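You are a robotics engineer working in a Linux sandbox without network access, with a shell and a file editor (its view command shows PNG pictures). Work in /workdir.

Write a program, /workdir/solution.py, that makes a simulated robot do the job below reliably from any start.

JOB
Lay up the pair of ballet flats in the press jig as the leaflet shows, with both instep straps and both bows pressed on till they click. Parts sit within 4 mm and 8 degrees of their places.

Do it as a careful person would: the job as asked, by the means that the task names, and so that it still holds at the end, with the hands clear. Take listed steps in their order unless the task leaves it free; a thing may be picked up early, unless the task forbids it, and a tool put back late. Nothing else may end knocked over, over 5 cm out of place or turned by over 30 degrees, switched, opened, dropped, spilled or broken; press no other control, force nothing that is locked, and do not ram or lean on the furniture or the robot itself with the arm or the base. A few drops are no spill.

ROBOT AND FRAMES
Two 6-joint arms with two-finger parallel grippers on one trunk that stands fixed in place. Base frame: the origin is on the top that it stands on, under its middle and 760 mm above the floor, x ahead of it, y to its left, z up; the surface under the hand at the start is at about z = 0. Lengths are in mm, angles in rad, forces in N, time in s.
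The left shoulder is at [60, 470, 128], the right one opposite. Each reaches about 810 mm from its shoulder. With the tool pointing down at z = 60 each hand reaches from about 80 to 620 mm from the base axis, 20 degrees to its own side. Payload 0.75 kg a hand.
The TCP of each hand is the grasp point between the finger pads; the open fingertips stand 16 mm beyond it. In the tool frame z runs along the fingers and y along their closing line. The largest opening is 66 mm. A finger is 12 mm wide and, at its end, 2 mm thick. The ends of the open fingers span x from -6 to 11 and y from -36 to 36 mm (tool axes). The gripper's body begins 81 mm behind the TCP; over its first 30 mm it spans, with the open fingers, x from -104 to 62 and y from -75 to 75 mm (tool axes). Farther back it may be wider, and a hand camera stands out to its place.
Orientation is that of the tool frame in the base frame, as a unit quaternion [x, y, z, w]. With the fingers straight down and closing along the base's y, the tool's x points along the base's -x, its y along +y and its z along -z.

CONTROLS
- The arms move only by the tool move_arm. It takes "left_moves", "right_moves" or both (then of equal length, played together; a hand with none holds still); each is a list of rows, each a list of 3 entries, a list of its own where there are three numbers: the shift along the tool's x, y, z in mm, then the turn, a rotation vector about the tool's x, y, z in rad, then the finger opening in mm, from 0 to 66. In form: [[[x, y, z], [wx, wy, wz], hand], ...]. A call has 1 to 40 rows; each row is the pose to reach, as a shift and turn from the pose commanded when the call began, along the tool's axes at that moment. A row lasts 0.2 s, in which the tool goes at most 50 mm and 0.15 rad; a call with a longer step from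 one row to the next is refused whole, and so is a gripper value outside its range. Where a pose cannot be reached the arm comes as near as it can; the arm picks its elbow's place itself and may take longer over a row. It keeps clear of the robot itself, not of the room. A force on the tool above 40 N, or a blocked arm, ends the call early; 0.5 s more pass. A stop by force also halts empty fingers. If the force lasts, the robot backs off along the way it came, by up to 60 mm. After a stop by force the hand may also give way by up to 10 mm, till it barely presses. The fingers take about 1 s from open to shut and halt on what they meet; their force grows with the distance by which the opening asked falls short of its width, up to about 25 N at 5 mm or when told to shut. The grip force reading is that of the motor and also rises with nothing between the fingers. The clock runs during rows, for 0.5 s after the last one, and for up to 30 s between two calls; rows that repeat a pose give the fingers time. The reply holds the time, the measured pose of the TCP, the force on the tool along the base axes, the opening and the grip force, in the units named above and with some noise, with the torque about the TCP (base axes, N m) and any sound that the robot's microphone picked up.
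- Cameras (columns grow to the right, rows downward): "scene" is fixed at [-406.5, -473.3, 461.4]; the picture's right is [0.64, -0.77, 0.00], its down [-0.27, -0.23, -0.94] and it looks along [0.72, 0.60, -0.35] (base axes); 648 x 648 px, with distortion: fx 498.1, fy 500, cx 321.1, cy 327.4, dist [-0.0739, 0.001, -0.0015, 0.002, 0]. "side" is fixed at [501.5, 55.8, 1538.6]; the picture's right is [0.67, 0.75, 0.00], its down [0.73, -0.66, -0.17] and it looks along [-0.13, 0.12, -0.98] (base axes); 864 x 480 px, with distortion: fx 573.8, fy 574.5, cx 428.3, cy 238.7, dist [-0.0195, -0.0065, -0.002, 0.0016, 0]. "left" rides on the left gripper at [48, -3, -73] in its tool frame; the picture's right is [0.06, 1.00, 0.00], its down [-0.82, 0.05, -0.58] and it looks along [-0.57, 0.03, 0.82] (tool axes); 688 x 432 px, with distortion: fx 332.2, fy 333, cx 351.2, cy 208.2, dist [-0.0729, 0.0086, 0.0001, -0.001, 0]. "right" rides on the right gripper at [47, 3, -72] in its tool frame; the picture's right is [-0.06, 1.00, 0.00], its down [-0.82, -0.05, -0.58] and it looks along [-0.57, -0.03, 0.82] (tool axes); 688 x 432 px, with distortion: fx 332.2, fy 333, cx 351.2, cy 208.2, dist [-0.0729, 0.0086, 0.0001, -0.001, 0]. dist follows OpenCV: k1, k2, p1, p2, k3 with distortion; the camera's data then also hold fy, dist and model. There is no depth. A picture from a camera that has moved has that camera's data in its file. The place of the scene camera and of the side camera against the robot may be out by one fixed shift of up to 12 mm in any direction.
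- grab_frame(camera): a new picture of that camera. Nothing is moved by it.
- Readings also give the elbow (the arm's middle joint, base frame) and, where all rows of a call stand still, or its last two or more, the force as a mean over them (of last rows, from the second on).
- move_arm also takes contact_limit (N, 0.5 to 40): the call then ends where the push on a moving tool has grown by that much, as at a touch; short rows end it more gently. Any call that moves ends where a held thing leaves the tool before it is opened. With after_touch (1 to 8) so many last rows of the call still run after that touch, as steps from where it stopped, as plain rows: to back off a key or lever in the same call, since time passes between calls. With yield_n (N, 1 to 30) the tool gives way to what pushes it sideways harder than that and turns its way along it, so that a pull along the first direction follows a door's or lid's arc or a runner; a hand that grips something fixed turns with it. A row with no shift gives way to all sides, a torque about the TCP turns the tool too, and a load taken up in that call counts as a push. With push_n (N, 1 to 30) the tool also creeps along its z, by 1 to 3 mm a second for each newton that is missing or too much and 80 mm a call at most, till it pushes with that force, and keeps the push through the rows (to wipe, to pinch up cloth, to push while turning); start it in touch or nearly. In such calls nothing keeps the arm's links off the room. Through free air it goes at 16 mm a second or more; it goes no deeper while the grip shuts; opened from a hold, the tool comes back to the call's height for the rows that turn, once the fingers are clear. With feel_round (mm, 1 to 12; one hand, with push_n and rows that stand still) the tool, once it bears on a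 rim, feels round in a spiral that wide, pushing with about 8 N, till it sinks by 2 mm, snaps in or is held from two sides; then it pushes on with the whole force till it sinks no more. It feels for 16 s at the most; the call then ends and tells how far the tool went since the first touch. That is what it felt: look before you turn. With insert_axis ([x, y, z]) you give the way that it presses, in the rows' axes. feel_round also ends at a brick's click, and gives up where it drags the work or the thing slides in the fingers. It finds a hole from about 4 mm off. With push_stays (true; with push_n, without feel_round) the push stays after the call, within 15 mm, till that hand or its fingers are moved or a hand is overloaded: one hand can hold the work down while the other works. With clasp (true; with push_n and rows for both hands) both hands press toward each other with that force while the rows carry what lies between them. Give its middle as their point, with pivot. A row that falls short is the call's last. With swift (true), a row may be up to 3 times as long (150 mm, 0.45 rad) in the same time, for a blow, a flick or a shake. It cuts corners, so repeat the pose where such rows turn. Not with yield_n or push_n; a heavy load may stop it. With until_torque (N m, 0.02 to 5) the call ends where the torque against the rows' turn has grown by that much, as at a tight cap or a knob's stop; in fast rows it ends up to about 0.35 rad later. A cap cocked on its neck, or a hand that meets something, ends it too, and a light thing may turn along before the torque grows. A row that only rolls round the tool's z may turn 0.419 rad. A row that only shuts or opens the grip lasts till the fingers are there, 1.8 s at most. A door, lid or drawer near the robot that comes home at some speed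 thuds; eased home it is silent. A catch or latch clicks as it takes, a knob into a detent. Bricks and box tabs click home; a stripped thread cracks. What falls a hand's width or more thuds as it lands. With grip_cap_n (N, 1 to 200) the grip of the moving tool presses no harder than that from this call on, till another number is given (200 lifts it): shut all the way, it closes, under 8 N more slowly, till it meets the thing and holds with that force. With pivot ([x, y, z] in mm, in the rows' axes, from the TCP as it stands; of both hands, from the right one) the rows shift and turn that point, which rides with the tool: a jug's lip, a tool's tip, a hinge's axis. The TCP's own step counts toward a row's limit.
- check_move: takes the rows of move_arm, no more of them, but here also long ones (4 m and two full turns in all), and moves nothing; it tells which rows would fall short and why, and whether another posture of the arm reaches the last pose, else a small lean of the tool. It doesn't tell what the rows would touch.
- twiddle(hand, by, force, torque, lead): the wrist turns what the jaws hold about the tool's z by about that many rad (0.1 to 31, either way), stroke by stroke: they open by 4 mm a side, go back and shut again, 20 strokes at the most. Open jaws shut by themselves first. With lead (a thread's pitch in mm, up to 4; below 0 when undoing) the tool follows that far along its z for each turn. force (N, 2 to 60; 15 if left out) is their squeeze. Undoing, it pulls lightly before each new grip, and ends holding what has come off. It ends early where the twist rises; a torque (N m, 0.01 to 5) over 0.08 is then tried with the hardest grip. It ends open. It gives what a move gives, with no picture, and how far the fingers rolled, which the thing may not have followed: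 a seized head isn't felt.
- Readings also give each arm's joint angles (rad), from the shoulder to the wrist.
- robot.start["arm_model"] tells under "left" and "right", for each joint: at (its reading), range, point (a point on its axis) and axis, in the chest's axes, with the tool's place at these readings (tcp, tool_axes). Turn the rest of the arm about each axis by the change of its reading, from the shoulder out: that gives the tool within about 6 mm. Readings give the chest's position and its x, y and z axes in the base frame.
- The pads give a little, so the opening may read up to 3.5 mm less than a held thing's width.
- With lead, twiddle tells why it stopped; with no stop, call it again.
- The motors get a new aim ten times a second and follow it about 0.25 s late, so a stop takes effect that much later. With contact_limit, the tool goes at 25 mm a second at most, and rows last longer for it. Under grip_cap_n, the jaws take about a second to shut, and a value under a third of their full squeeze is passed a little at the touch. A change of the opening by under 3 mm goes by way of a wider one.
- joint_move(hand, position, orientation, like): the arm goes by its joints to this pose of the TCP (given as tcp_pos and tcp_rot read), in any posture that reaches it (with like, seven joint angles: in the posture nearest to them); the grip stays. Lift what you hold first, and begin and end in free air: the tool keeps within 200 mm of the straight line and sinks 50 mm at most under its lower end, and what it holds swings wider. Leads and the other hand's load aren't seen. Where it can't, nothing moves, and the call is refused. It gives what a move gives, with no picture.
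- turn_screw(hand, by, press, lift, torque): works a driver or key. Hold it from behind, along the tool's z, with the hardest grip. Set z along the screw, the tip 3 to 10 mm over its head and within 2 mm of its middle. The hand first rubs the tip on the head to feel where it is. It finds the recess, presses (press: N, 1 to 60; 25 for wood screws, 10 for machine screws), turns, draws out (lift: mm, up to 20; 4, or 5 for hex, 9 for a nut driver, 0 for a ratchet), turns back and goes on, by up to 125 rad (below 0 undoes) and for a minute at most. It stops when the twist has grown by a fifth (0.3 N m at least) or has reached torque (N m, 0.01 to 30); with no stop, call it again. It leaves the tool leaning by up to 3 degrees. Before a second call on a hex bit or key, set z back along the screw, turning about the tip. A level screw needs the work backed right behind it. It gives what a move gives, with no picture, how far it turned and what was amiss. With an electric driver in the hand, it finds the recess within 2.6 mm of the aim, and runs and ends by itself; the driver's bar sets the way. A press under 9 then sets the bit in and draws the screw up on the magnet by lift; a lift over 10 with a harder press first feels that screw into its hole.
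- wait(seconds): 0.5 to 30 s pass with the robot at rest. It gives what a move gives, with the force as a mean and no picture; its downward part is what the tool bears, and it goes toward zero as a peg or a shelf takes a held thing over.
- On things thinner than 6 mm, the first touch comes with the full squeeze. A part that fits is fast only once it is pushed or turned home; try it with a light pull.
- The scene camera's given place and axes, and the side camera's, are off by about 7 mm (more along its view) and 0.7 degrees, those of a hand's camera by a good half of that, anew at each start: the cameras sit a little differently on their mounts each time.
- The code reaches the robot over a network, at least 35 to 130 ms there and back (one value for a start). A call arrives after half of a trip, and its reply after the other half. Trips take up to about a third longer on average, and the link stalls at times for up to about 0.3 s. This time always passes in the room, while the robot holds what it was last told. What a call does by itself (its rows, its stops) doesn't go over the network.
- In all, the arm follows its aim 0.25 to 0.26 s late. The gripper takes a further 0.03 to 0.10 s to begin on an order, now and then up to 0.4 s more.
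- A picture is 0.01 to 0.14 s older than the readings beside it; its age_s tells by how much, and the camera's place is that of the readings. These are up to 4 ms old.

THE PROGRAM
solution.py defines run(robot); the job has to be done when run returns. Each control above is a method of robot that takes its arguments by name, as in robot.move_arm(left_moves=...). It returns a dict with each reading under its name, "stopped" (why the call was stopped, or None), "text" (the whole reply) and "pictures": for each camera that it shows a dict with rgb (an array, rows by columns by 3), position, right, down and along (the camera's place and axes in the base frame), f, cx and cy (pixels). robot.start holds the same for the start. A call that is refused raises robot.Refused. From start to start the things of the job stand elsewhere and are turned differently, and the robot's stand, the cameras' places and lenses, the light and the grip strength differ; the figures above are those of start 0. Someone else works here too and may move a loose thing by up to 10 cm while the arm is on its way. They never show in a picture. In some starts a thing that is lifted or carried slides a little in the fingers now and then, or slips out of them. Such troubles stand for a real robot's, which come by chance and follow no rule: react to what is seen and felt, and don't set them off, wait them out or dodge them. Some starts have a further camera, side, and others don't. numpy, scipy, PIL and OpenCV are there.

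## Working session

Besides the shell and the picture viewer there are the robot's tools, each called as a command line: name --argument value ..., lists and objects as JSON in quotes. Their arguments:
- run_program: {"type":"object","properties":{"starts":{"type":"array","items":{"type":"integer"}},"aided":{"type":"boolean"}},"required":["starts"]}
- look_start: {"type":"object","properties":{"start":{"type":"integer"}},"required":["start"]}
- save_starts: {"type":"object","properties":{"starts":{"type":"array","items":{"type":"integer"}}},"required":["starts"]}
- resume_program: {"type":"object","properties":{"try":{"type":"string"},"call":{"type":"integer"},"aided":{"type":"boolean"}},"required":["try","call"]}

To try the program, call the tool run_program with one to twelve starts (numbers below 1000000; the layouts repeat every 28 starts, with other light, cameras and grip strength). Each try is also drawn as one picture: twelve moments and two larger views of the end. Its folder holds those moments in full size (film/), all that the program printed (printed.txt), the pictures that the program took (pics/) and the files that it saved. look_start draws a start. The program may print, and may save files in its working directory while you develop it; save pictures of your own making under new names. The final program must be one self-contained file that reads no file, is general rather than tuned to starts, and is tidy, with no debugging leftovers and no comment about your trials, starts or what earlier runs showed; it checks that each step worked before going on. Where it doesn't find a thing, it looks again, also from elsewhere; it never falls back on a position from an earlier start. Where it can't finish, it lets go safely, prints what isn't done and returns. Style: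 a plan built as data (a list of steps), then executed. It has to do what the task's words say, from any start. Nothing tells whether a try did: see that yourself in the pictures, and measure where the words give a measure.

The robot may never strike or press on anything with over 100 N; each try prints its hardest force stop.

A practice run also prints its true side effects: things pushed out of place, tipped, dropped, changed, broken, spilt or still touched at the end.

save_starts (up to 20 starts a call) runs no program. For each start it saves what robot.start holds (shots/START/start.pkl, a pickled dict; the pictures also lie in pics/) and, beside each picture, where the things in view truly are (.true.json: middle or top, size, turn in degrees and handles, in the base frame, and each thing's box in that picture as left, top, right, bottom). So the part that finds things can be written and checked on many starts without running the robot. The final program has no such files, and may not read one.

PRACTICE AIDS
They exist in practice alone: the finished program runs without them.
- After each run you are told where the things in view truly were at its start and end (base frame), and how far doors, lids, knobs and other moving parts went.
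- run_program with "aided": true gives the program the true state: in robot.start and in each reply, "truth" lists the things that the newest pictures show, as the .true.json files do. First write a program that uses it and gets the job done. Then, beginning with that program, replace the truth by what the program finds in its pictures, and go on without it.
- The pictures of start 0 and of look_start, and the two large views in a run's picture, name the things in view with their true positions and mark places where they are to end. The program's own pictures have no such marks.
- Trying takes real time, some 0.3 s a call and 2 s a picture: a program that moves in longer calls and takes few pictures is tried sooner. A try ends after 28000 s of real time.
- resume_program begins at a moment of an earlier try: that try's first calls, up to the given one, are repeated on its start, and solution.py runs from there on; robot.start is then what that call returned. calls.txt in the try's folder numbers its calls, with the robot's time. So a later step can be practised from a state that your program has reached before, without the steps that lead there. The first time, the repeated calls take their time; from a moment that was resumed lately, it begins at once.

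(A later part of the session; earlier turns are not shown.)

run_program --starts '[54,55,56,57,58,59,60,61,62,63]' --aided true

```text
start 54: the program ran to its end; ended at 169 s after 149 calls; force stops 0; side effects: none; picture: runs/022_start54/film.png
truly, at the start (base frame, mm): low heel middle [237.0, 540.0, 7.0], turned 138.0 degrees; left cup sole middle [319.0, 264.0, 7.0], turned -90.0 degrees; steel shank middle [381.0, 430.0, 17.0], turned -94.0 degrees; forefoot cushion middle [308.0, 434.0, 17.0], turned -94.0 degrees; left insole middle [311.0, 354.0, 17.0], turned -94.0 degrees; gel heel pad middle [246.0, 438.0, 18.0], turned -94.0 degrees; left pink upper middle [264.0, 168.0, 22.0], turned -85.0 degrees; low heel middle [519.0, -355.0, 7.0], turned 153.0 degrees; right cup sole middle [122.0, -83.0, 7.0], turned -3.0 degrees; steel shank middle [245.0, -410.0, 17.0], turned -89.0 degrees; forefoot cushion middle [318.0, -410.0, 17.0], turned -89.0 degrees; right insole middle [299.0, -330.0, 17.0], turned -89.0 degrees; gel heel pad middle [380.0, -409.0, 18.0], turned -89.0 degrees; right pink upper middle [330.0, -162.0, 22.0], turned -91.0 degrees; instep strap middle [635.0, 409.0, 15.0], turned 50.0 degrees; white bow middle [451.0, 423.0, 5.0], turned -74.0 degrees
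truly, at the end (base frame, mm): low heel middle [248.0, 52.0, 17.0], turned -90.0 degrees; left cup sole middle [319.0, 264.0, 7.0], turned -90.0 degrees; steel shank middle [381.0, 430.0, 17.0], turned -94.0 degrees; forefoot cushion middle [308.0, 434.0, 17.0], turned -94.0 degrees; left insole middle [311.0, 354.0, 17.0], turned -94.0 degrees; gel heel pad middle [246.0, 438.0, 18.0], turned -94.0 degrees; left pink upper middle [264.0, 168.0, 22.0], turned -85.0 degrees; low heel middle [248.0, -52.0, 17.0], turned -90.0 degrees; right cup sole middle [122.0, -83.0, 7.0], turned -3.0 degrees; steel shank middle [245.0, -410.0, 17.0], turned -89.0 degrees; forefoot cushion middle [318.0, -410.0, 17.0], turned -89.0 degrees; right insole middle [299.0, -330.0, 17.0], turned -89.0 degrees; gel heel pad middle [380.0, -409.0, 18.0], turned -89.0 degrees; right pink upper middle [330.0, -162.0, 22.0], turned -91.0 degrees; instep strap middle [635.0, 409.0, 15.0], turned 50.0 degrees; white bow middle [451.0, 423.0, 5.0], turned -74.0 degrees

start 55: the program ran to its end; ended at 132 s after 109 calls; force stops 0; side effects: none; picture: runs/022_start55/film.png
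truly, at the start (base frame, mm): low heel middle [453.0, 272.0, 7.0], turned 170.0 degrees; left cup sole middle [299.0, 212.0, 7.0], turned 85.0 degrees; steel shank middle [365.0, 423.0, 17.0], turned -85.0 degrees; forefoot cushion middle [292.0, 417.0, 17.0], turned -85.0 degrees; left insole middle [307.0, 338.0, 17.0], turned -85.0 degrees; gel heel pad middle [230.0, 411.0, 18.0], turned -85.0 degrees; left pink upper middle [163.0, 47.0, 22.0], turned 170.0 degrees; low heel middle [496.0, -281.0, 7.0], turned -5.0 degrees; right cup sole middle [280.0, -240.0, 7.0], turned -82.0 degrees; steel shank middle [228.0, -435.0, 17.0], turned -86.0 degrees; forefoot cushion middle [301.0, -429.0, 17.0], turned -86.0 degrees; right insole middle [277.0, -351.0, 17.0], turned -86.0 degrees; gel heel pad middle [363.0, -424.0, 18.0], turned -86.0 degrees; right pink upper middle [137.0, -139.0, 22.0], turned -88.0 degrees; instep strap middle [517.0, 380.0, 15.0], turned 74.0 degrees; white bow middle [581.0, 301.0, 5.0], turned -107.0 degrees
truly, at the end (base frame, mm): low heel middle [248.0, 52.0, 17.0], turned -89.0 degrees; left cup sole middle [299.0, 212.0, 7.0], turned 85.0 degrees; steel shank middle [365.0, 423.0, 17.0], turned -85.0 degrees; forefoot cushion middle [292.0, 417.0, 17.0], turned -85.0 degrees; left insole middle [307.0, 338.0, 17.0], turned -85.0 degrees; gel heel pad middle [230.0, 411.0, 18.0], turned -85.0 degrees; left pink upper middle [163.0, 47.0, 22.0], turned 170.0 degrees; low heel middle [496.0, -281.0, 7.0], turned -5.0 degrees; right cup sole middle [280.0, -240.0, 7.0], turned -82.0 degrees; steel shank middle [228.0, -435.0, 17.0], turned -86.0 degrees; forefoot cushion middle [301.0, -429.0, 17.0], turned -86.0 degrees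; right insole middle [277.0, -351.0, 17.0], turned -86.0 degrees; gel heel pad middle [363.0, -424.0, 18.0], turned -86.0 degrees; right pink upper middle [137.0, -139.0, 22.0], turned -88.0 degrees; instep strap middle [517.0, 380.0, 15.0], turned 74.0 degrees; white bow middle [581.0, 301.0, 5.0], turned -107.0 degrees

start 56: the program ran to its end; ended at 167 s after 138 calls; force stops 0; side effects: none; picture: runs/022_start56/film.png
truly, at the start (base frame, mm): low heel middle [551.0, 501.0, 7.0], turned -50.0 degrees; left cup sole middle [294.0, 385.0, 7.0], turned -98.0 degrees; steel shank middle [382.0, 634.0, 17.0], turned -101.0 degrees; forefoot cushion middle [311.0, 648.0, 17.0], turned -101.0 degrees; left insole middle [304.0, 568.0, 17.0], turned -101.0 degrees; gel heel pad middle [250.0, 659.0, 18.0], turned -101.0 degrees; left pink upper middle [87.0, 245.0, 22.0], turned 167.0 degrees; low heel middle [318.0, -318.0, 7.0], turned 100.0 degrees; right cup sole middle [300.0, -53.0, 7.0], turned -89.0 degrees; steel shank middle [240.0, -230.0, 17.0], turned -90.0 degrees; forefoot cushion middle [313.0, -230.0, 17.0], turned -90.0 degrees; right insole middle [295.0, -150.0, 17.0], turned -90.0 degrees; gel heel pad middle [375.0, -230.0, 18.0], turned -90.0 degrees; right pink upper middle [287.0, 38.0, 22.0], turned -85.0 degrees; instep strap middle [471.0, 765.0, 15.0], turned 164.0 degrees; white bow middle [515.0, 594.0, 5.0], turned -63.0 degrees
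truly, at the end (base frame, mm): low heel middle [249.0, 252.0, 17.0], turned -90.0 degrees; left cup sole middle [294.0, 385.0, 7.0], turned -98.0 degrees; steel shank middle [382.0, 634.0, 17.0], turned -101.0 degrees; forefoot cushion middle [311.0, 648.0, 17.0], turned -101.0 degrees; left insole middle [304.0, 568.0, 17.0], turned -101.0 degrees; gel heel pad middle [250.0, 659.0, 18.0], turned -101.0 degrees; left pink upper middle [87.0, 245.0, 22.0], turned 167.0 degrees; low heel middle [113.0, -82.0, 7.0], turned -90.0 degrees; right cup sole middle [300.0, -53.0, 7.0], turned -89.0 degrees; steel shank middle [240.0, -230.0, 17.0], turned -90.0 degrees; forefoot cushion middle [313.0, -230.0, 17.0], turned -90.0 degrees; right insole middle [295.0, -150.0, 17.0], turned -90.0 degrees; gel heel pad middle [375.0, -230.0, 18.0], turned -90.0 degrees; right pink upper middle [287.0, 38.0, 22.0], turned -85.0 degrees; instep strap middle [471.0, 765.0, 15.0], turned 164.0 degrees; white bow middle [515.0, 594.0, 5.0], turned -63.0 degrees

start 57: the program ran to its end; ended at 295 s after 271 calls; force stops 0; side effects: none; picture: runs/022_start57/film.png
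truly, at the start (base frame, mm): low heel middle [488.0, 410.0, 7.0], turned -49.0 degrees; left cup sole middle [300.0, 352.0, 7.0], turned -92.0 degrees; steel shank middle [378.0, 525.0, 17.0], turned -87.0 degrees; forefoot cushion middle [305.0, 521.0, 17.0], turned -87.0 degrees; left insole middle [316.0, 442.0, 17.0], turned -87.0 degrees; gel heel pad middle [243.0, 519.0, 18.0], turned -87.0 degrees; left pink upper middle [289.0, 254.0, 22.0], turned -84.0 degrees; low heel middle [149.0, -142.0, 7.0], turned -14.0 degrees; right cup sole middle [307.0, -154.0, 7.0], turned -92.0 degrees; steel shank middle [259.0, -331.0, 17.0], turned -95.0 degrees; forefoot cushion middle [332.0, -337.0, 17.0], turned -95.0 degrees; right insole middle [321.0, -256.0, 17.0], turned -95.0 degrees; gel heel pad middle [393.0, -343.0, 18.0], turned -95.0 degrees; right pink upper middle [303.0, -68.0, 22.0], turned -92.0 degrees; instep strap middle [390.0, 604.0, 15.0], turned 64.0 degrees; white bow middle [457.0, 561.0, 5.0], turned -133.0 degrees
truly, at the end (base frame, mm): low heel middle [249.0, 152.0, 17.0], turned -90.0 degrees; left cup sole middle [319.0, 152.0, 25.0], turned -90.0 degrees; steel shank middle [378.0, 525.0, 17.0], turned -87.0 degrees; forefoot cushion middle [305.0, 521.0, 17.0], turned -87.0 degrees; left insole middle [316.0, 442.0, 17.0], turned -87.0 degrees; gel heel pad middle [243.0, 519.0, 18.0], turned -87.0 degrees; left pink upper middle [289.0, 254.0, 22.0], turned -84.0 degrees; low heel middle [248.0, 48.0, 17.0], turned -89.0 degrees; right cup sole middle [319.0, 48.0, 25.0], turned -90.0 degrees; steel shank middle [259.0, -331.0, 17.0], turned -95.0 degrees; forefoot cushion middle [332.0, -337.0, 17.0], turned -95.0 degrees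; right insole middle [321.0, -256.0, 17.0], turned -95.0 degrees; gel heel pad middle [393.0, -343.0, 18.0], turned -95.0 degrees; right pink upper middle [303.0, -68.0, 22.0], turned -92.0 degrees; instep strap middle [390.0, 604.0, 15.0], turned 64.0 degrees; white bow middle [457.0, 561.0, 5.0], turned -133.0 degrees

start 58: the program ran to its end; ended at 68 s after 69 calls; force stops 0; side effects: none; picture: runs/022_start58/film.png
truly, at the start (base frame, mm): low heel middle [322.0, 533.0, 7.0], turned 42.0 degrees; left cup sole middle [321.0, 182.0, 7.0], turned -132.0 degrees; steel shank middle [362.0, 407.0, 17.0], turned -93.0 degrees; forefoot cushion middle [289.0, 411.0, 17.0], turned -93.0 degrees; left insole middle [292.0, 331.0, 17.0], turned -93.0 degrees; gel heel pad middle [227.0, 415.0, 18.0], turned -93.0 degrees; left pink upper middle [103.0, 188.0, 22.0], turned 4.0 degrees; low heel middle [389.0, -185.0, 7.0], turned 93.0 degrees; right cup sole middle [211.0, -248.0, 7.0], turned -74.0 degrees; steel shank middle [226.0, -476.0, 17.0], turned -92.0 degrees; forefoot cushion middle [299.0, -478.0, 17.0], turned -92.0 degrees; right insole middle [283.0, -397.0, 17.0], turned -92.0 degrees; gel heel pad middle [361.0, -479.0, 18.0], turned -92.0 degrees; right pink upper middle [97.0, -37.0, 22.0], turned -4.0 degrees; instep strap middle [544.0, 347.0, 15.0], turned 31.0 degrees; white bow middle [466.0, 322.0, 5.0], turned -116.0 degrees
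truly, at the end (base frame, mm): low heel middle [322.0, 533.0, 7.0], turned 42.0 degrees; left cup sole middle [321.0, 182.0, 7.0], turned -132.0 degrees; steel shank middle [362.0, 407.0, 17.0], turned -93.0 degrees; forefoot cushion middle [289.0, 411.0, 17.0], turned -93.0 degrees; left insole middle [292.0, 331.0, 17.0], turned -93.0 degrees; gel heel pad middle [227.0, 415.0, 18.0], turned -93.0 degrees; left pink upper middle [103.0, 188.0, 22.0], turned 4.0 degrees; low heel middle [389.0, -185.0, 7.0], turned 93.0 degrees; right cup sole middle [211.0, -248.0, 7.0], turned -74.0 degrees; steel shank middle [226.0, -476.0, 17.0], turned -92.0 degrees; forefoot cushion middle [299.0, -478.0, 17.0], turned -92.0 degrees; right insole middle [283.0, -397.0, 17.0], turned -92.0 degrees; gel heel pad middle [361.0, -479.0, 18.0], turned -92.0 degrees; right pink upper middle [97.0, -37.0, 22.0], turned -4.0 degrees; instep strap middle [544.0, 347.0, 15.0], turned 31.0 degrees; white bow middle [466.0, 322.0, 5.0], turned -116.0 degrees

start 59: the program ran to its end; ended at 276 s after 264 calls; force stops 0; side effects: none; picture: runs/022_start59/film.png
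truly, at the start (base frame, mm): low heel middle [477.0, 513.0, 7.0], turned 29.0 degrees; left cup sole middle [300.0, 439.0, 7.0], turned -83.0 degrees; steel shank middle [387.0, 666.0, 17.0], turned -92.0 degrees; forefoot cushion middle [315.0, 669.0, 17.0], turned -92.0 degrees; left insole middle [319.0, 588.0, 17.0], turned -92.0 degrees; gel heel pad middle [253.0, 671.0, 18.0], turned -92.0 degrees; left pink upper middle [236.0, 342.0, 22.0], turned -89.0 degrees; low heel middle [122.0, -206.0, 7.0], turned 89.0 degrees; right cup sole middle [300.0, -53.0, 7.0], turned -89.0 degrees; steel shank middle [233.0, -229.0, 17.0], turned -92.0 degrees; forefoot cushion middle [306.0, -231.0, 17.0], turned -92.0 degrees; right insole middle [291.0, -150.0, 17.0], turned -92.0 degrees; gel heel pad middle [368.0, -233.0, 18.0], turned -92.0 degrees; right pink upper middle [303.0, 32.0, 22.0], turned -92.0 degrees; instep strap middle [161.0, 612.0, 15.0], turned 178.0 degrees; white bow middle [455.0, 637.0, 5.0], turned -98.0 degrees
truly, at the end (base frame, mm): low heel middle [248.0, 252.0, 17.0], turned -89.0 degrees; left cup sole middle [319.0, 252.0, 25.0], turned -90.0 degrees; steel shank middle [387.0, 666.0, 17.0], turned -92.0 degrees; forefoot cushion middle [315.0, 669.0, 17.0], turned -92.0 degrees; left insole middle [319.0, 588.0, 17.0], turned -92.0 degrees; gel heel pad middle [253.0, 671.0, 18.0], turned -92.0 degrees; left pink upper middle [236.0, 342.0, 22.0], turned -89.0 degrees; low heel middle [248.0, 148.0, 17.0], turned -89.0 degrees; right cup sole middle [319.0, 148.0, 25.0], turned -90.0 degrees; steel shank middle [233.0, -229.0, 17.0], turned -92.0 degrees; forefoot cushion middle [306.0, -231.0, 17.0], turned -92.0 degrees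; right insole middle [291.0, -150.0, 17.0], turned -92.0 degrees; gel heel pad middle [368.0, -233.0, 18.0], turned -92.0 degrees; right pink upper middle [303.0, 32.0, 22.0], turned -92.0 degrees; instep strap middle [161.0, 612.0, 15.0], turned 178.0 degrees; white bow middle [455.0, 637.0, 5.0], turned -98.0 degrees

start 60: the program ran to its end; ended at 295 s after 269 calls; force stops 0; side effects: none; picture: runs/022_start60/film.png
truly, at the start (base frame, mm): low heel middle [322.0, 163.0, 7.0], turned 146.0 degrees; left cup sole middle [300.0, 254.0, 7.0], turned -88.0 degrees; steel shank middle [360.0, 430.0, 17.0], turned -90.0 degrees; forefoot cushion middle [287.0, 430.0, 17.0], turned -90.0 degrees; left insole middle [295.0, 350.0, 17.0], turned -90.0 degrees; gel heel pad middle [225.0, 430.0, 18.0], turned -90.0 degrees; left pink upper middle [142.0, 47.0, 22.0], turned -152.0 degrees; low heel middle [541.0, -336.0, 7.0], turned -38.0 degrees; right cup sole middle [205.0, -252.0, 7.0], turned -91.0 degrees; steel shank middle [241.0, -447.0, 17.0], turned -92.0 degrees; forefoot cushion middle [314.0, -450.0, 17.0], turned -92.0 degrees; right insole middle [299.0, -370.0, 17.0], turned -92.0 degrees; gel heel pad middle [376.0, -452.0, 18.0], turned -92.0 degrees; right pink upper middle [305.0, -164.0, 22.0], turned -94.0 degrees; instep strap middle [537.0, 453.0, 15.0], turned -65.0 degrees; white bow middle [537.0, 374.0, 5.0], turned -69.0 degrees
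truly, at the end (base frame, mm): low heel middle [248.0, 52.0, 17.0], turned -90.0 degrees; left cup sole middle [319.0, 52.0, 25.0], turned -90.0 degrees; steel shank middle [360.0, 430.0, 17.0], turned -90.0 degrees; forefoot cushion middle [287.0, 430.0, 17.0], turned -90.0 degrees; left insole middle [295.0, 350.0, 17.0], turned -90.0 degrees; gel heel pad middle [225.0, 430.0, 18.0], turned -90.0 degrees; left pink upper middle [142.0, 47.0, 22.0], turned -152.0 degrees; low heel middle [248.0, -52.0, 17.0], turned -90.0 degrees; right cup sole middle [319.0, -51.0, 25.0], turned -90.0 degrees; steel shank middle [241.0, -447.0, 17.0], turned -92.0 degrees; forefoot cushion middle [314.0, -450.0, 17.0], turned -92.0 degrees; right insole middle [299.0, -370.0, 17.0], turned -92.0 degrees; gel heel pad middle [376.0, -452.0, 18.0], turned -92.0 degrees; right pink upper middle [305.0, -164.0, 22.0], turned -94.0 degrees; instep strap middle [537.0, 453.0, 15.0], turned -65.0 degrees; white bow middle [537.0, 374.0, 5.0], turned -69.0 degrees

start 61: the program ran to its end; ended at 70 s after 69 calls; force stops 0; side effects: none; picture: runs/022_start61/film.png
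truly, at the start (base frame, mm): low heel middle [602.0, 676.0, 7.0], turned 172.0 degrees; left cup sole middle [61.0, 674.0, 7.0], turned -7.0 degrees; steel shank middle [367.0, 633.0, 17.0], turned -96.0 degrees; forefoot cushion middle [294.0, 641.0, 17.0], turned -96.0 degrees; left insole middle [294.0, 560.0, 17.0], turned -96.0 degrees; gel heel pad middle [233.0, 647.0, 18.0], turned -96.0 degrees; left pink upper middle [325.0, 448.0, 22.0], turned -89.0 degrees; low heel middle [102.0, -193.0, 7.0], turned 159.0 degrees; right cup sole middle [238.0, -69.0, 7.0], turned -88.0 degrees; steel shank middle [248.0, -267.0, 17.0], turned -102.0 degrees; forefoot cushion middle [320.0, -282.0, 17.0], turned -102.0 degrees; right insole middle [318.0, -200.0, 17.0], turned -102.0 degrees; gel heel pad middle [381.0, -295.0, 18.0], turned -102.0 degrees; right pink upper middle [126.0, 144.0, 22.0], turned 11.0 degrees; instep strap middle [531.0, 540.0, 15.0], turned 63.0 degrees; white bow middle [434.0, 520.0, 5.0], turned -87.0 degrees
truly, at the end (base frame, mm): low heel middle [602.0, 676.0, 7.0], turned 172.0 degrees; left cup sole middle [61.0, 674.0, 7.0], turned -7.0 degrees; steel shank middle [367.0, 633.0, 17.0], turned -96.0 degrees; forefoot cushion middle [294.0, 641.0, 17.0], turned -96.0 degrees; left insole middle [294.0, 560.0, 17.0], turned -96.0 degrees; gel heel pad middle [233.0, 647.0, 18.0], turned -96.0 degrees; left pink upper middle [325.0, 448.0, 22.0], turned -89.0 degrees; low heel middle [102.0, -193.0, 7.0], turned 159.0 degrees; right cup sole middle [238.0, -69.0, 7.0], turned -88.0 degrees; steel shank middle [248.0, -267.0, 17.0], turned -102.0 degrees; forefoot cushion middle [320.0, -282.0, 17.0], turned -102.0 degrees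; right insole middle [318.0, -200.0, 17.0], turned -102.0 degrees; gel heel pad middle [381.0, -295.0, 18.0], turned -102.0 degrees; right pink upper middle [126.0, 144.0, 22.0], turned 11.0 degrees; instep strap middle [531.0, 540.0, 15.0], turned 63.0 degrees; white bow middle [434.0, 520.0, 5.0], turned -87.0 degrees

start 62: the program ran to its end; ended at 124 s after 104 calls; force stops 0; side effects: none; picture: runs/022_start62/film.png
truly, at the start (base frame, mm): low heel middle [447.0, 181.0, 7.0], turned -105.0 degrees; left cup sole middle [300.0, 253.0, 7.0], turned -92.0 degrees; steel shank middle [375.0, 431.0, 17.0], turned -86.0 degrees; forefoot cushion middle [302.0, 426.0, 17.0], turned -86.0 degrees; left insole middle [316.0, 347.0, 17.0], turned -86.0 degrees; gel heel pad middle [240.0, 422.0, 18.0], turned -86.0 degrees; left pink upper middle [303.0, 167.0, 22.0], turned -88.0 degrees; low heel middle [134.0, -308.0, 7.0], turned 0.0 degrees; right cup sole middle [300.0, -253.0, 7.0], turned -88.0 degrees; steel shank middle [256.0, -440.0, 17.0], turned -83.0 degrees; forefoot cushion middle [329.0, -432.0, 17.0], turned -83.0 degrees; right insole middle [302.0, -355.0, 17.0], turned -83.0 degrees; gel heel pad middle [390.0, -425.0, 18.0], turned -83.0 degrees; right pink upper middle [250.0, -155.0, 22.0], turned -94.0 degrees; instep strap middle [38.0, 323.0, 15.0], turned -157.0 degrees; white bow middle [487.0, 290.0, 5.0], turned -108.0 degrees
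truly, at the end (base frame, mm): low heel middle [248.0, 52.0, 17.0], turned -89.0 degrees; left cup sole middle [300.0, 253.0, 7.0], turned -92.0 degrees; steel shank middle [375.0, 431.0, 17.0], turned -86.0 degrees; forefoot cushion middle [302.0, 426.0, 17.0], turned -86.0 degrees; left insole middle [316.0, 347.0, 17.0], turned -86.0 degrees; gel heel pad middle [240.0, 422.0, 18.0], turned -86.0 degrees; left pink upper middle [303.0, 167.0, 22.0], turned -88.0 degrees; low heel middle [134.0, -308.0, 7.0], turned 0.0 degrees; right cup sole middle [300.0, -253.0, 7.0], turned -88.0 degrees; steel shank middle [256.0, -440.0, 17.0], turned -83.0 degrees; forefoot cushion middle [329.0, -432.0, 17.0], turned -83.0 degrees; right insole middle [302.0, -355.0, 17.0], turned -83.0 degrees; gel heel pad middle [390.0, -425.0, 18.0], turned -83.0 degrees; right pink upper middle [250.0, -155.0, 22.0], turned -94.0 degrees; instep strap middle [38.0, 323.0, 15.0], turned -157.0 degrees; white bow middle [487.0, 290.0, 5.0], turned -108.0 degrees

start 63: the program ran to its end; ended at 315 s after 297 calls; force stops 0; side effects: none; picture: runs/022_start63/film.png
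truly, at the start (base frame, mm): low heel middle [420.0, 263.0, 7.0], turned 47.0 degrees; left cup sole middle [236.0, 212.0, 7.0], turned -101.0 degrees; steel shank middle [385.0, 457.0, 17.0], turned -92.0 degrees; forefoot cushion middle [313.0, 459.0, 17.0], turned -92.0 degrees; left insole middle [318.0, 379.0, 17.0], turned -92.0 degrees; gel heel pad middle [251.0, 460.0, 18.0], turned -92.0 degrees; left pink upper middle [134.0, 20.0, 22.0], turned -173.0 degrees; low heel middle [376.0, -161.0, 7.0], turned -35.0 degrees; right cup sole middle [326.0, -266.0, 7.0], turned -91.0 degrees; steel shank middle [262.0, -470.0, 17.0], turned -79.0 degrees; forefoot cushion middle [334.0, -456.0, 17.0], turned -79.0 degrees; right insole middle [301.0, -381.0, 17.0], turned -79.0 degrees; gel heel pad middle [395.0, -444.0, 18.0], turned -79.0 degrees; right pink upper middle [104.0, -237.0, 22.0], turned -172.0 degrees; instep strap middle [443.0, 171.0, 15.0], turned -35.0 degrees; white bow middle [476.0, 392.0, 5.0], turned -95.0 degrees
truly, at the end (base frame, mm): low heel middle [248.0, 52.0, 17.0], turned -90.0 degrees; left cup sole middle [319.0, 52.0, 25.0], turned -90.0 degrees; steel shank middle [300.0, 52.0, 23.0], turned -89.0 degrees; forefoot cushion middle [313.0, 459.0, 17.0], turned -92.0 degrees; left insole middle [318.0, 379.0, 17.0], turned -92.0 degrees; gel heel pad middle [251.0, 460.0, 18.0], turned -92.0 degrees; left pink upper middle [134.0, 20.0, 22.0], turned -173.0 degrees; low heel middle [248.0, -52.0, 17.0], turned -90.0 degrees; right cup sole middle [319.0, -51.0, 25.0], turned -90.0 degrees; steel shank middle [300.0, -52.0, 23.0], turned -90.0 degrees; forefoot cushion middle [334.0, -456.0, 17.0], turned -79.0 degrees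; right insole middle [301.0, -381.0, 17.0], turned -79.0 degrees; gel heel pad middle [395.0, -444.0, 18.0], turned -79.0 degrees; right pink upper middle [104.0, -237.0, 22.0], turned -172.0 degrees; instep strap middle [443.0, 171.0, 15.0], turned -35.0 degrees; white bow middle [476.0, 392.0, 5.0], turned -95.0 degrees
```

```bash
cd /workdir; tail -12 runs/022_start58/log.txt | cut -c1-200; for s in 54 55 56 57 59 60 61 62 63; do tail -2 runs/022_start$s/log.txt | head -1 | cut -c1-150; done; which ruff pylint flake8 mypy
```

```text
    ~~~~~~~~~~~~~~^^^^^^^^^^^^^^^^^^^^^^^^^^^^^^^
  File "solution.py", line 2042, in advance
    self.lay(thing, choice[0], aim._replace(place=aim.place @ choice[1]), slack)
    ~~~~~~~~^^^^^^^^^^^^^^^^^^^^^^^^^^^^^^^^^^^^^^^^^^^^^^^^^^^^^^^^^^^^^^^^^^^^
  File "solution.py", line 2049, in lay
    self.pick(thing, hold)
    ~~~~~~~~~^^^^^^^^^^^^^
  File "solution.py", line 2210, in pick
    if d.random() < (DROPS.get(thing.kind, 0) if isinstance(DROPS, dict) else DROPS) and getattr(w.robot, 'dropped', {}).get(w.robot.step, 0) < DROPS_A_STEP: hold.arm.doom = d.choice(DROP_AT)
                                                                                         ^^^^^^^^^^^^^^^^^^^^^^^^^^^^^^^^^^^
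AttributeError: 'function' object has no attribute 'get'

AttributeError: 'function' object has no attribute 'get'
AttributeError: 'function' object has no attribute 'get'
AttributeError: 'function' object has no attribute 'get'
AttributeError: 'function' object has no attribute 'get'
AttributeError: 'function' object has no attribute 'get'
AttributeError: 'function' object has no attribute 'get'
AttributeError: 'function' object has no attribute 'get'
AttributeError: 'function' object has no attribute 'get'
AttributeError: 'function' object has no attribute 'get'which: no ruff in (/usr/local/sbin:/usr/local/bin:/usr/sbin:/usr/bin:/sbin:/bin)
which: no pylint in (/usr/local/sbin:/usr/local/bin:/usr/sbin:/usr/bin:/sbin:/bin)
which: no flake8 in (/usr/local/sbin:/usr/local/bin:/usr/sbin:/usr/bin:/sbin:/bin)
which: no mypy in (/usr/local/sbin:/usr/local/bin:/usr/sbin:/usr/bin:/sbin:/bin)
```

```bash
cd /workdir && ls && cat devwrap.py && cat mk.py && wc -l src/*
```

```text
_all.py
a.txt
a1.txt
a2.txt
an1.py
an2.py
ba
ba.py
ba_out.pkl
bench.py
bv.py
cal.py
cal2.py
cal27.pkl
cal3.py
collect.py
devlib.py
devwrap.py
dv.py
e.py
ed.py
exp1.py
exp2.py
exp_common.py
f1.py
f2.py
fing.py
fit1.pkl
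fit2.pkl
fitdev.py
kin0.py
lagd.py
lg.sh
lib.py
mk.py
moves.pkl
old
ortho.py
ov.py
p.prof
parts_new.py
parts_t.py
pics
plot.py
pm.py
raw.py
rect.py
rp.py
runs
sheet.py
shots
sm.py
solution.py
src
start0
stats.pkl
t.py
t1.py
t10.py
t11.py
t12.py
t13.py
t14.py
t15.py
t16.py
t17.py
t18.py
t19.py
t2.py
t20.py
t3.py
t4.py
t5.py
t6.py
t7.py
t8.py
t9.py
tr.py
v
x1.py
x2.py
x3.py


# ================= dev only
import pickle, time, os, sys, traceback
np.set_printoptions(precision=2, suppress=True, linewidth=220)
NAMES = {'low heel': 'heel', 'steel shank': 'shank', 'forefoot cushion': 'cushion', 'gel heel pad': 'gel', 'instep strap': 'strap', 'white bow': 'bow'}
class Spy:
    def __init__(s, robot):
        s.robot, s.start, s.Refused, s.log, s.n, s.truth, s.sight, s.npic = robot, robot.start, robot.Refused, [], 0, None, None, 0
        s.worker, s.step = None, None
        s.dice = np.random.default_rng(int(abs(robot.start['left_tcp_pos'][0] * 1000 + robot.start['right_tcp_pos'][1] * 10)) + globals().get('SEED', 0))
    def __getattr__(s, name):
        if name.startswith('__'): raise AttributeError(name)
        def call(**kw):
            s.flush()
            s.n += 1
            try: r = getattr(s.robot, name)(**kw)
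            except s.Refused as e:
                s.log.append((name, kw, str(e))); print('   REFUSED', s.n, name, e); raise
            if r.get('truth'): s.truth = r['truth']
            if name == 'grab_frame' and 'heard' in r['text']: print('   !! heard in picture', s.n)
            c = dict(r)
            if name == 'grab_frame':
                s.npic += 1
                c['pictures'] = {k: dict(v, rgb=cv2.imencode('.jpg', v['rgb'][..., ::-1], [1, 97, cv2.IMWRITE_JPEG_SAMPLING_FACTOR, cv2.IMWRITE_JPEG_SAMPLING_FACTOR_444])[1]) for k, v in r['pictures'].items()}
            else:
                extra = [l for l in r['text'].split('\n') if not l.startswith(('left_', 'right_', 'chest', 'clock', 'left joints', 'right joints', 'truth', 'stops so far'))]
                if extra or r['stopped']: print('   !!', s.n, name, extra or r['stopped'])
            s.log.append((name, kw, c))
            return r
        return call
    def flush(s):
        if s.sight is not None:
            S, n, tag = s.sight; s.sight = None
            print(f'   pic{n} c{s.n} {tag} ' + ' '.join(f"{t.kind}{'*' if t is S.load else ''}:{f.quality:.2f}/{f.count}/{f.surprise:.0f}/{f.jump:.0f}" for t, f in S.fits.items()))
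            if DRAW: RECORDS.append(record(S, n, tag, s))
            if DRAW: cv2.imwrite(f'o{n:03d}.jpg', overlay_of(S, f'{n} {tag}'), [1, 90])
RECORDS = []
def record(S, n, tag, spy):
    items = []
    for t in S.things:
        if S.share_shown(t) > 0.02:
            f = S.fits.get(t); items.append(dict(kind=t.kind, side=t.side, topple=t.topple, T=S.expected(t), q=f.quality if f else 0, n=f.count if f else 0, held=bool(t.holder), sur=getattr(f, 'surprise', 99), covered=t.covered))
    return dict(n=n, call=spy.n, tag=tag, cast=S.cast, mount=S.world.mounts[S.hand], opening=S.opening, items=items, camera=S.camera)
def overlay_of(S, txt):
    im = np.ascontiguousarray(np.clip(S.picture.rgb[..., ::-1], 0, 255).astype(np.uint8))
    for t, f in S.fits.items():
        if f.count:
            for u in S.picture.pixels(carry(f.pose, f.marks.points))[::2]:
                cv2.circle(im, (int(u[0] * 8), int(u[1] * 8)), 5, (0, 255, 255) if t is S.load else (0, 255, 0), -1, cv2.LINE_AA, 3)
    im = cv2.rotate(im, cv2.ROTATE_180); cv2.putText(im, txt, (5, 20), 0, 0.6, (0, 255, 255), 2); return im
DRAW = True
VERBOSE = True
_look, _send, _open = Worker.look, Arm.send, Arm.set_opening
def look(self, arm, *a, **k):
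    S = _look(self, arm, *a, **k); S.load = arm.load; S.cast = self.casts[arm.hand]; S.opening = arm.width; self.robot.sight = (S, self.robot.npic, sys._getframe(1).f_code.co_name + '<' + sys._getframe(2).f_code.co_name); return S
def send(self, q):
    try: _send(self, q)
    finally:
        if VERBOSE and sys._getframe(1).f_code.co_name in ('lower', 'rise'):
            T = self.tool; want = self.world.tool(self.hand, q)
            print(f'     c{self.robot.n} {self.hand[0]} {sys._getframe(1).f_code.co_name:6s} tip', carry(T, FINGERTIP).round(1), 'off', (T[:3, 3] - want[:3, 3]).round(1), 'dq', ((self.q - q) * 1000).round().astype(int), f'F{self.push:.0f} w{self.width:.1f}')
def opening(self, w):
    T0 = self.tool; _open(self, w)
    if VERBOSE: print(f'     c{self.robot.n} open {w:.0f} -> {self.width:.1f} moved', (self.tool[:3, 3] - T0[:3, 3]).round(1), f'F{self.push:.0f}')
_lose = World.lose
def lose(self, thing, around): print('   LOST', thing.kind, np.round(around)); _lose(self, thing, around)
def tell(t): return f'{t.kind}{t.side:+d} top{t.topple} {carry(t.pose, (0, 0, t.size[2] / 2)).round(1)} yaw {np.degrees(heading(t.pose)):.0f} lean {np.degrees(lean(t.pose)):.0f} q{t.quality:.2f}'
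def truth_near(w, kind, p):
    c = [e for k, e in true_things(w.robot.truth) if k == kind]
    if not c or p is None: return ''
    e = min(c, key=lambda e: np.hypot(*(np.array(e['centre'][:2]) - p[:2])))
    return f"TRUE {e['centre']} {e['yaw'] + 90} tilt {e['tilt']}"
_search = Worker.search
def search(self, kind, side):
    n = self.robot.npic; had = list(self.known(kind)); t0 = time.process_time()
    try: return _search(self, kind, side)
    finally:
        self.robot.flush(); new = [t for t in self.known(kind) if t not in had]
        print('   SEARCH', kind, self.robot.npic - n, f'views cpu {time.process_time() - t0:.0f}:', *map(tell, new), truth_near(self, kind, new[0].pose[:3, 3] if new else self.world.lost.get(kind)))
_strays = strays
def strays(sights, kind, within):
    out = _strays(sights, kind, within)
    if out: print('     strays', len(sights), *[tell(t) + ';' for t in out[:4]])
    return out
_relay = Worker.relay
def relay(self, thing, target): print('   RELAY', tell(thing)); _relay(self, thing, target)
_pick = Worker.pick
def pick(self, thing, hold):
    print('     hold', hold.arm.hand, f'cost {hold.cost:.1f}', np.round(hold.grip, 1), 'lean %.0f' % np.degrees(np.pi - lean(thing.pose @ hold.tool)))
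    w = self; d = w.robot.dice; hold.arm.doom = None
    if d.random() < (DROPS.get(thing.kind, 0) if isinstance(DROPS, dict) else DROPS) and getattr(w.robot, 'dropped', {}).get(w.robot.step, 0) < DROPS_A_STEP: hold.arm.doom = d.choice(DROP_AT)
    _pick(self, thing, hold)
World.lose, Worker.search, Worker.relay, Worker.pick = lose, search, relay, pick
DROPS, DROPS_A_STEP, DROP_AT = 0, 1, ['lift', 'lift', 'way', 'way', 'over']
def drop(arm, how):
    d = arm.robot.dice; arm.doom = None
    arm.robot.dropped = dict(getattr(arm.robot, 'dropped', {})); arm.robot.dropped[arm.robot.step] = arm.robot.dropped.get(arm.robot.step, 0) + 1
    T = arm.tool @ pose(FINGERTIP) @ pose(rotation=rot_y(d.normal() * (0.25 if arm.load.size[0] < 100 else 0.06))) @ pose(-FINGERTIP)
    q = arm.within_reach(T)
    if q is not None: _send(arm, q)
    print('   DROP', arm.load.kind, how, carry(arm.tool, FINGERTIP).round())
    _open(arm, arm.width + 6); _open(arm, 0)
    raise Mishap('dropped on purpose')
_rise, _travel, _line_up = Arm.rise, Arm.travel, Worker.line_up
def rise(self, by):
    _rise(self, by)
    if self.load and getattr(self, 'doom', None) == 'lift': drop(self, 'lift')
def travel(self, goal):
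    if self.load and getattr(self, 'doom', None) == 'way':
        T0, T1 = self.tool, self.world.tool(self.hand, goal); u = self.robot.dice.uniform(0.2, 1)
        T = self.world.tool(self.hand, self.q + u * (goal - self.q)); self.doom = None
        self.go_near(raised(T, max(0, 85 - T[2, 3]))); drop(self, 'way')
    _travel(self, goal)
def line_up(self, arm, aim, from_afar):
    _line_up(self, arm, aim, from_afar)
    if getattr(arm, 'doom', None) == 'over': drop(arm, 'over')
Arm.rise, Arm.travel, Worker.line_up = rise, travel, line_up
_appr = Arm.approach
def approach(self, T, *a, **k):
    _appr(self, T, *a, **k)
    if VERBOSE: print(f'     c{self.robot.n} approach off', (self.tool[:3, 3] - T[:3, 3]).round(1), 'yaw %.1f' % (1000 * wrap(heading(self.tool) - heading(T))), 'trim', (self.trims[self.backwards, JOINTS] * 1000).round().astype(int), f'F{self.push:.0f}')
_sits = Worker.sits
def sits(self, arm, thing, aim, slack):
    n = self.robot.npic; r = _sits(self, arm, thing, aim, slack); self.robot.flush()
    print('   sits', thing.kind, r, self.robot.npic - n, '%.1f %.1f' % misfit(thing, thing.pose, aim.turned_to(thing).target), truth_near(self, thing.kind, thing.pose[:3, 3])); return r
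Worker.sits = sits
Worker.look, Arm.send, Arm.set_opening, Arm.approach = look, send, opening, approach
def true_things(truth):
    out = []
    for t in truth or []:
        n = t['name']; k = NAMES.get(n) or n.split()[-1]
        out.append((k, t))
    return out
def show_truth(w, kind, side):
    t = w.laid.get((kind, side))
    if t is None or not w.robot.truth: return
    c = [e for k, e in true_things(w.robot.truth) if k == kind]
    if c:
        e = min(c, key=lambda e: np.hypot(*(np.array(e['centre'][:2]) - t.pose[:2, 3])))
        print('   TRUE', kind, e['centre'], 'yaw', e['yaw'], 'tilt', e.get('tilt'), e.get('foot_top_z'), 'est', t.pose[:3, 3].round(1), '%.1f %.1f' % (np.degrees(heading(t.pose)), np.degrees(lean(t.pose))))
def dump(w):
    spy = w.robot
    w.robot = None
    for a in w.arms.values(): a.robot = None
    b = {'worker': {k: v for k, v in w.__dict__.items() if k not in ('world', 'arms', 'laid')},
         'world': {k: v for k, v in w.world.__dict__.items() if k != 'things'}, 'things': [t.__dict__ for t in w.world.things],
         'laid': {k: w.world.things.index(t) for k, t in w.laid.items() if t in w.world.things},
         'arms': {h: {k: v for k, v in a.__dict__.items() if k not in ('world', 'load', 'hold')} for h, a in w.arms.items()}, 'n': spy.n, 'npic': spy.npic}
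    b = pickle.dumps(b)
    w.robot = spy
    for a in w.arms.values(): a.robot = spy
    return b
def restore(w, b):
    b = pickle.loads(b); spy = w.robot
    w.__dict__.update(b['worker']); w.world.__dict__.update(b['world']); w.world.things = []
    for d in b['things']:
        t = Thing(d['kind'], d['side'], d['pose']); t.__dict__.update(d); w.world.things.append(t)
    w.laid = {k: w.world.things[i] for k, i in b['laid'].items()}
    for h, a in w.arms.items(): a.__dict__.update(b['arms'][h]); a.robot = spy
    if not hasattr(w, 'v2'):
        for t in w.world.things:
            if t.kind == 'tray' and t.pose[1, 3] < 0 and abs(heading(t.pose)) < 1.5:
                _, sl = w.world.slot(t), np.zeros((6, len(w.world.covariance))); sl[:, w.world.slot(t)] = adjoint(flat(0, 0, 0, np.pi)); w.world.change_frame(t, t.pose @ flat(0, 0, 0, np.pi), sl, None)
    w.robot = spy; spy.n, spy.npic = b['n'], b['npic']
def run(robot):
    spy = Spy(robot)
    if RESUME: spy.start = pickle.load(open(f'/workdir/runs/{RESUME[0]}/calls.pkl', 'rb'))['start']
    w = Worker(spy); w.v2 = True; snaps = {}; t0 = time.time(); plan = PLAN[:STEPS]
    try:
        if RESUME:
            del w.v2; restore(w, pickle.load(open(f'/workdir/runs/{RESUME[0]}/snaps.pkl', 'rb'))[RESUME[1]]); plan = plan[PLAN.index(RESUME[1]):]
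            spy.log = [None] * spy.n
        else:
            w.survey()
            print('STOCK', *[f'{t.kind}({t.pose[0,3]:.0f},{t.pose[1,3]:.0f})q{t.quality:.2f}' for t in w.world.things])
        if 'experiment' in globals(): experiment(w); plan = []
        for kind, side in plan:
            spy.flush(); snaps[kind, side] = dump(w); spy.step = kind, side
            print(f'STEP {kind} {side} call {spy.n} real {time.time() - t0:.0f} cpu {time.process_time():.0f}')
            ok = do_step(w, kind, side); spy.flush(); show_truth(w, kind, side)
            if not ok:
                print('not done', kind, side)
                break
        for arm in w.arms.values(): arm.park()
        print(f'END call {spy.n} real {time.time() - t0:.0f} cpu {time.process_time():.0f}')
    except Exception:
        print(traceback.format_exc())
    finally:
        spy.flush()
        pickle.dump(snaps, open('snaps.pkl', 'wb')); pickle.dump(RECORDS, open('records.pkl', 'wb'))
        pickle.dump(dict(start=dict(spy.start, pictures={h: dict(spy.start['pictures'][h], rgb=None) for h in HANDS}), log=spy.log), open('calls.pkl', 'wb'))
_print = print
_out = open('log.txt', 'w', buffering=1)
def print(*a, **k): _print(*a, **k, file=_out)
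# mk.py final | mk.py STEPS [RESUME] [extra file / settings]
import sys,glob,os
src=''.join(open(f).read() for f in sorted(glob.glob('/workdir/src/*.py')))
if sys.argv[1]=='final': open('/workdir/solution.py','w').write(src)
else:
    res=eval(sys.argv[2]) if len(sys.argv)>2 else None
    extra=''.join((open(a).read() if os.path.exists(a) else a)+'\n' for a in sys.argv[3:])
    open('/workdir/solution.py','w').write(src+f'\nSTEPS={int(sys.argv[1])}\nRESUME={res!r}\n'+open('/workdir/devwrap.py').read()+'\n'+extra)
    84 src/a_geom.py
    29 src/b_colours.py
    96 src/c_mesh.py
   140 src/c_parts.py
    63 src/d_kinematics.py
   274 src/e_picture.py
   176 src/f_world.py
   118 src/g_sight.py
   276 src/h_finding.py
    85 src/i_room.py
   205 src/j_arm.py
   166 src/k_grips.py
   373 src/l_worker.py
    30 src/z_plan.py
  2115 total
```

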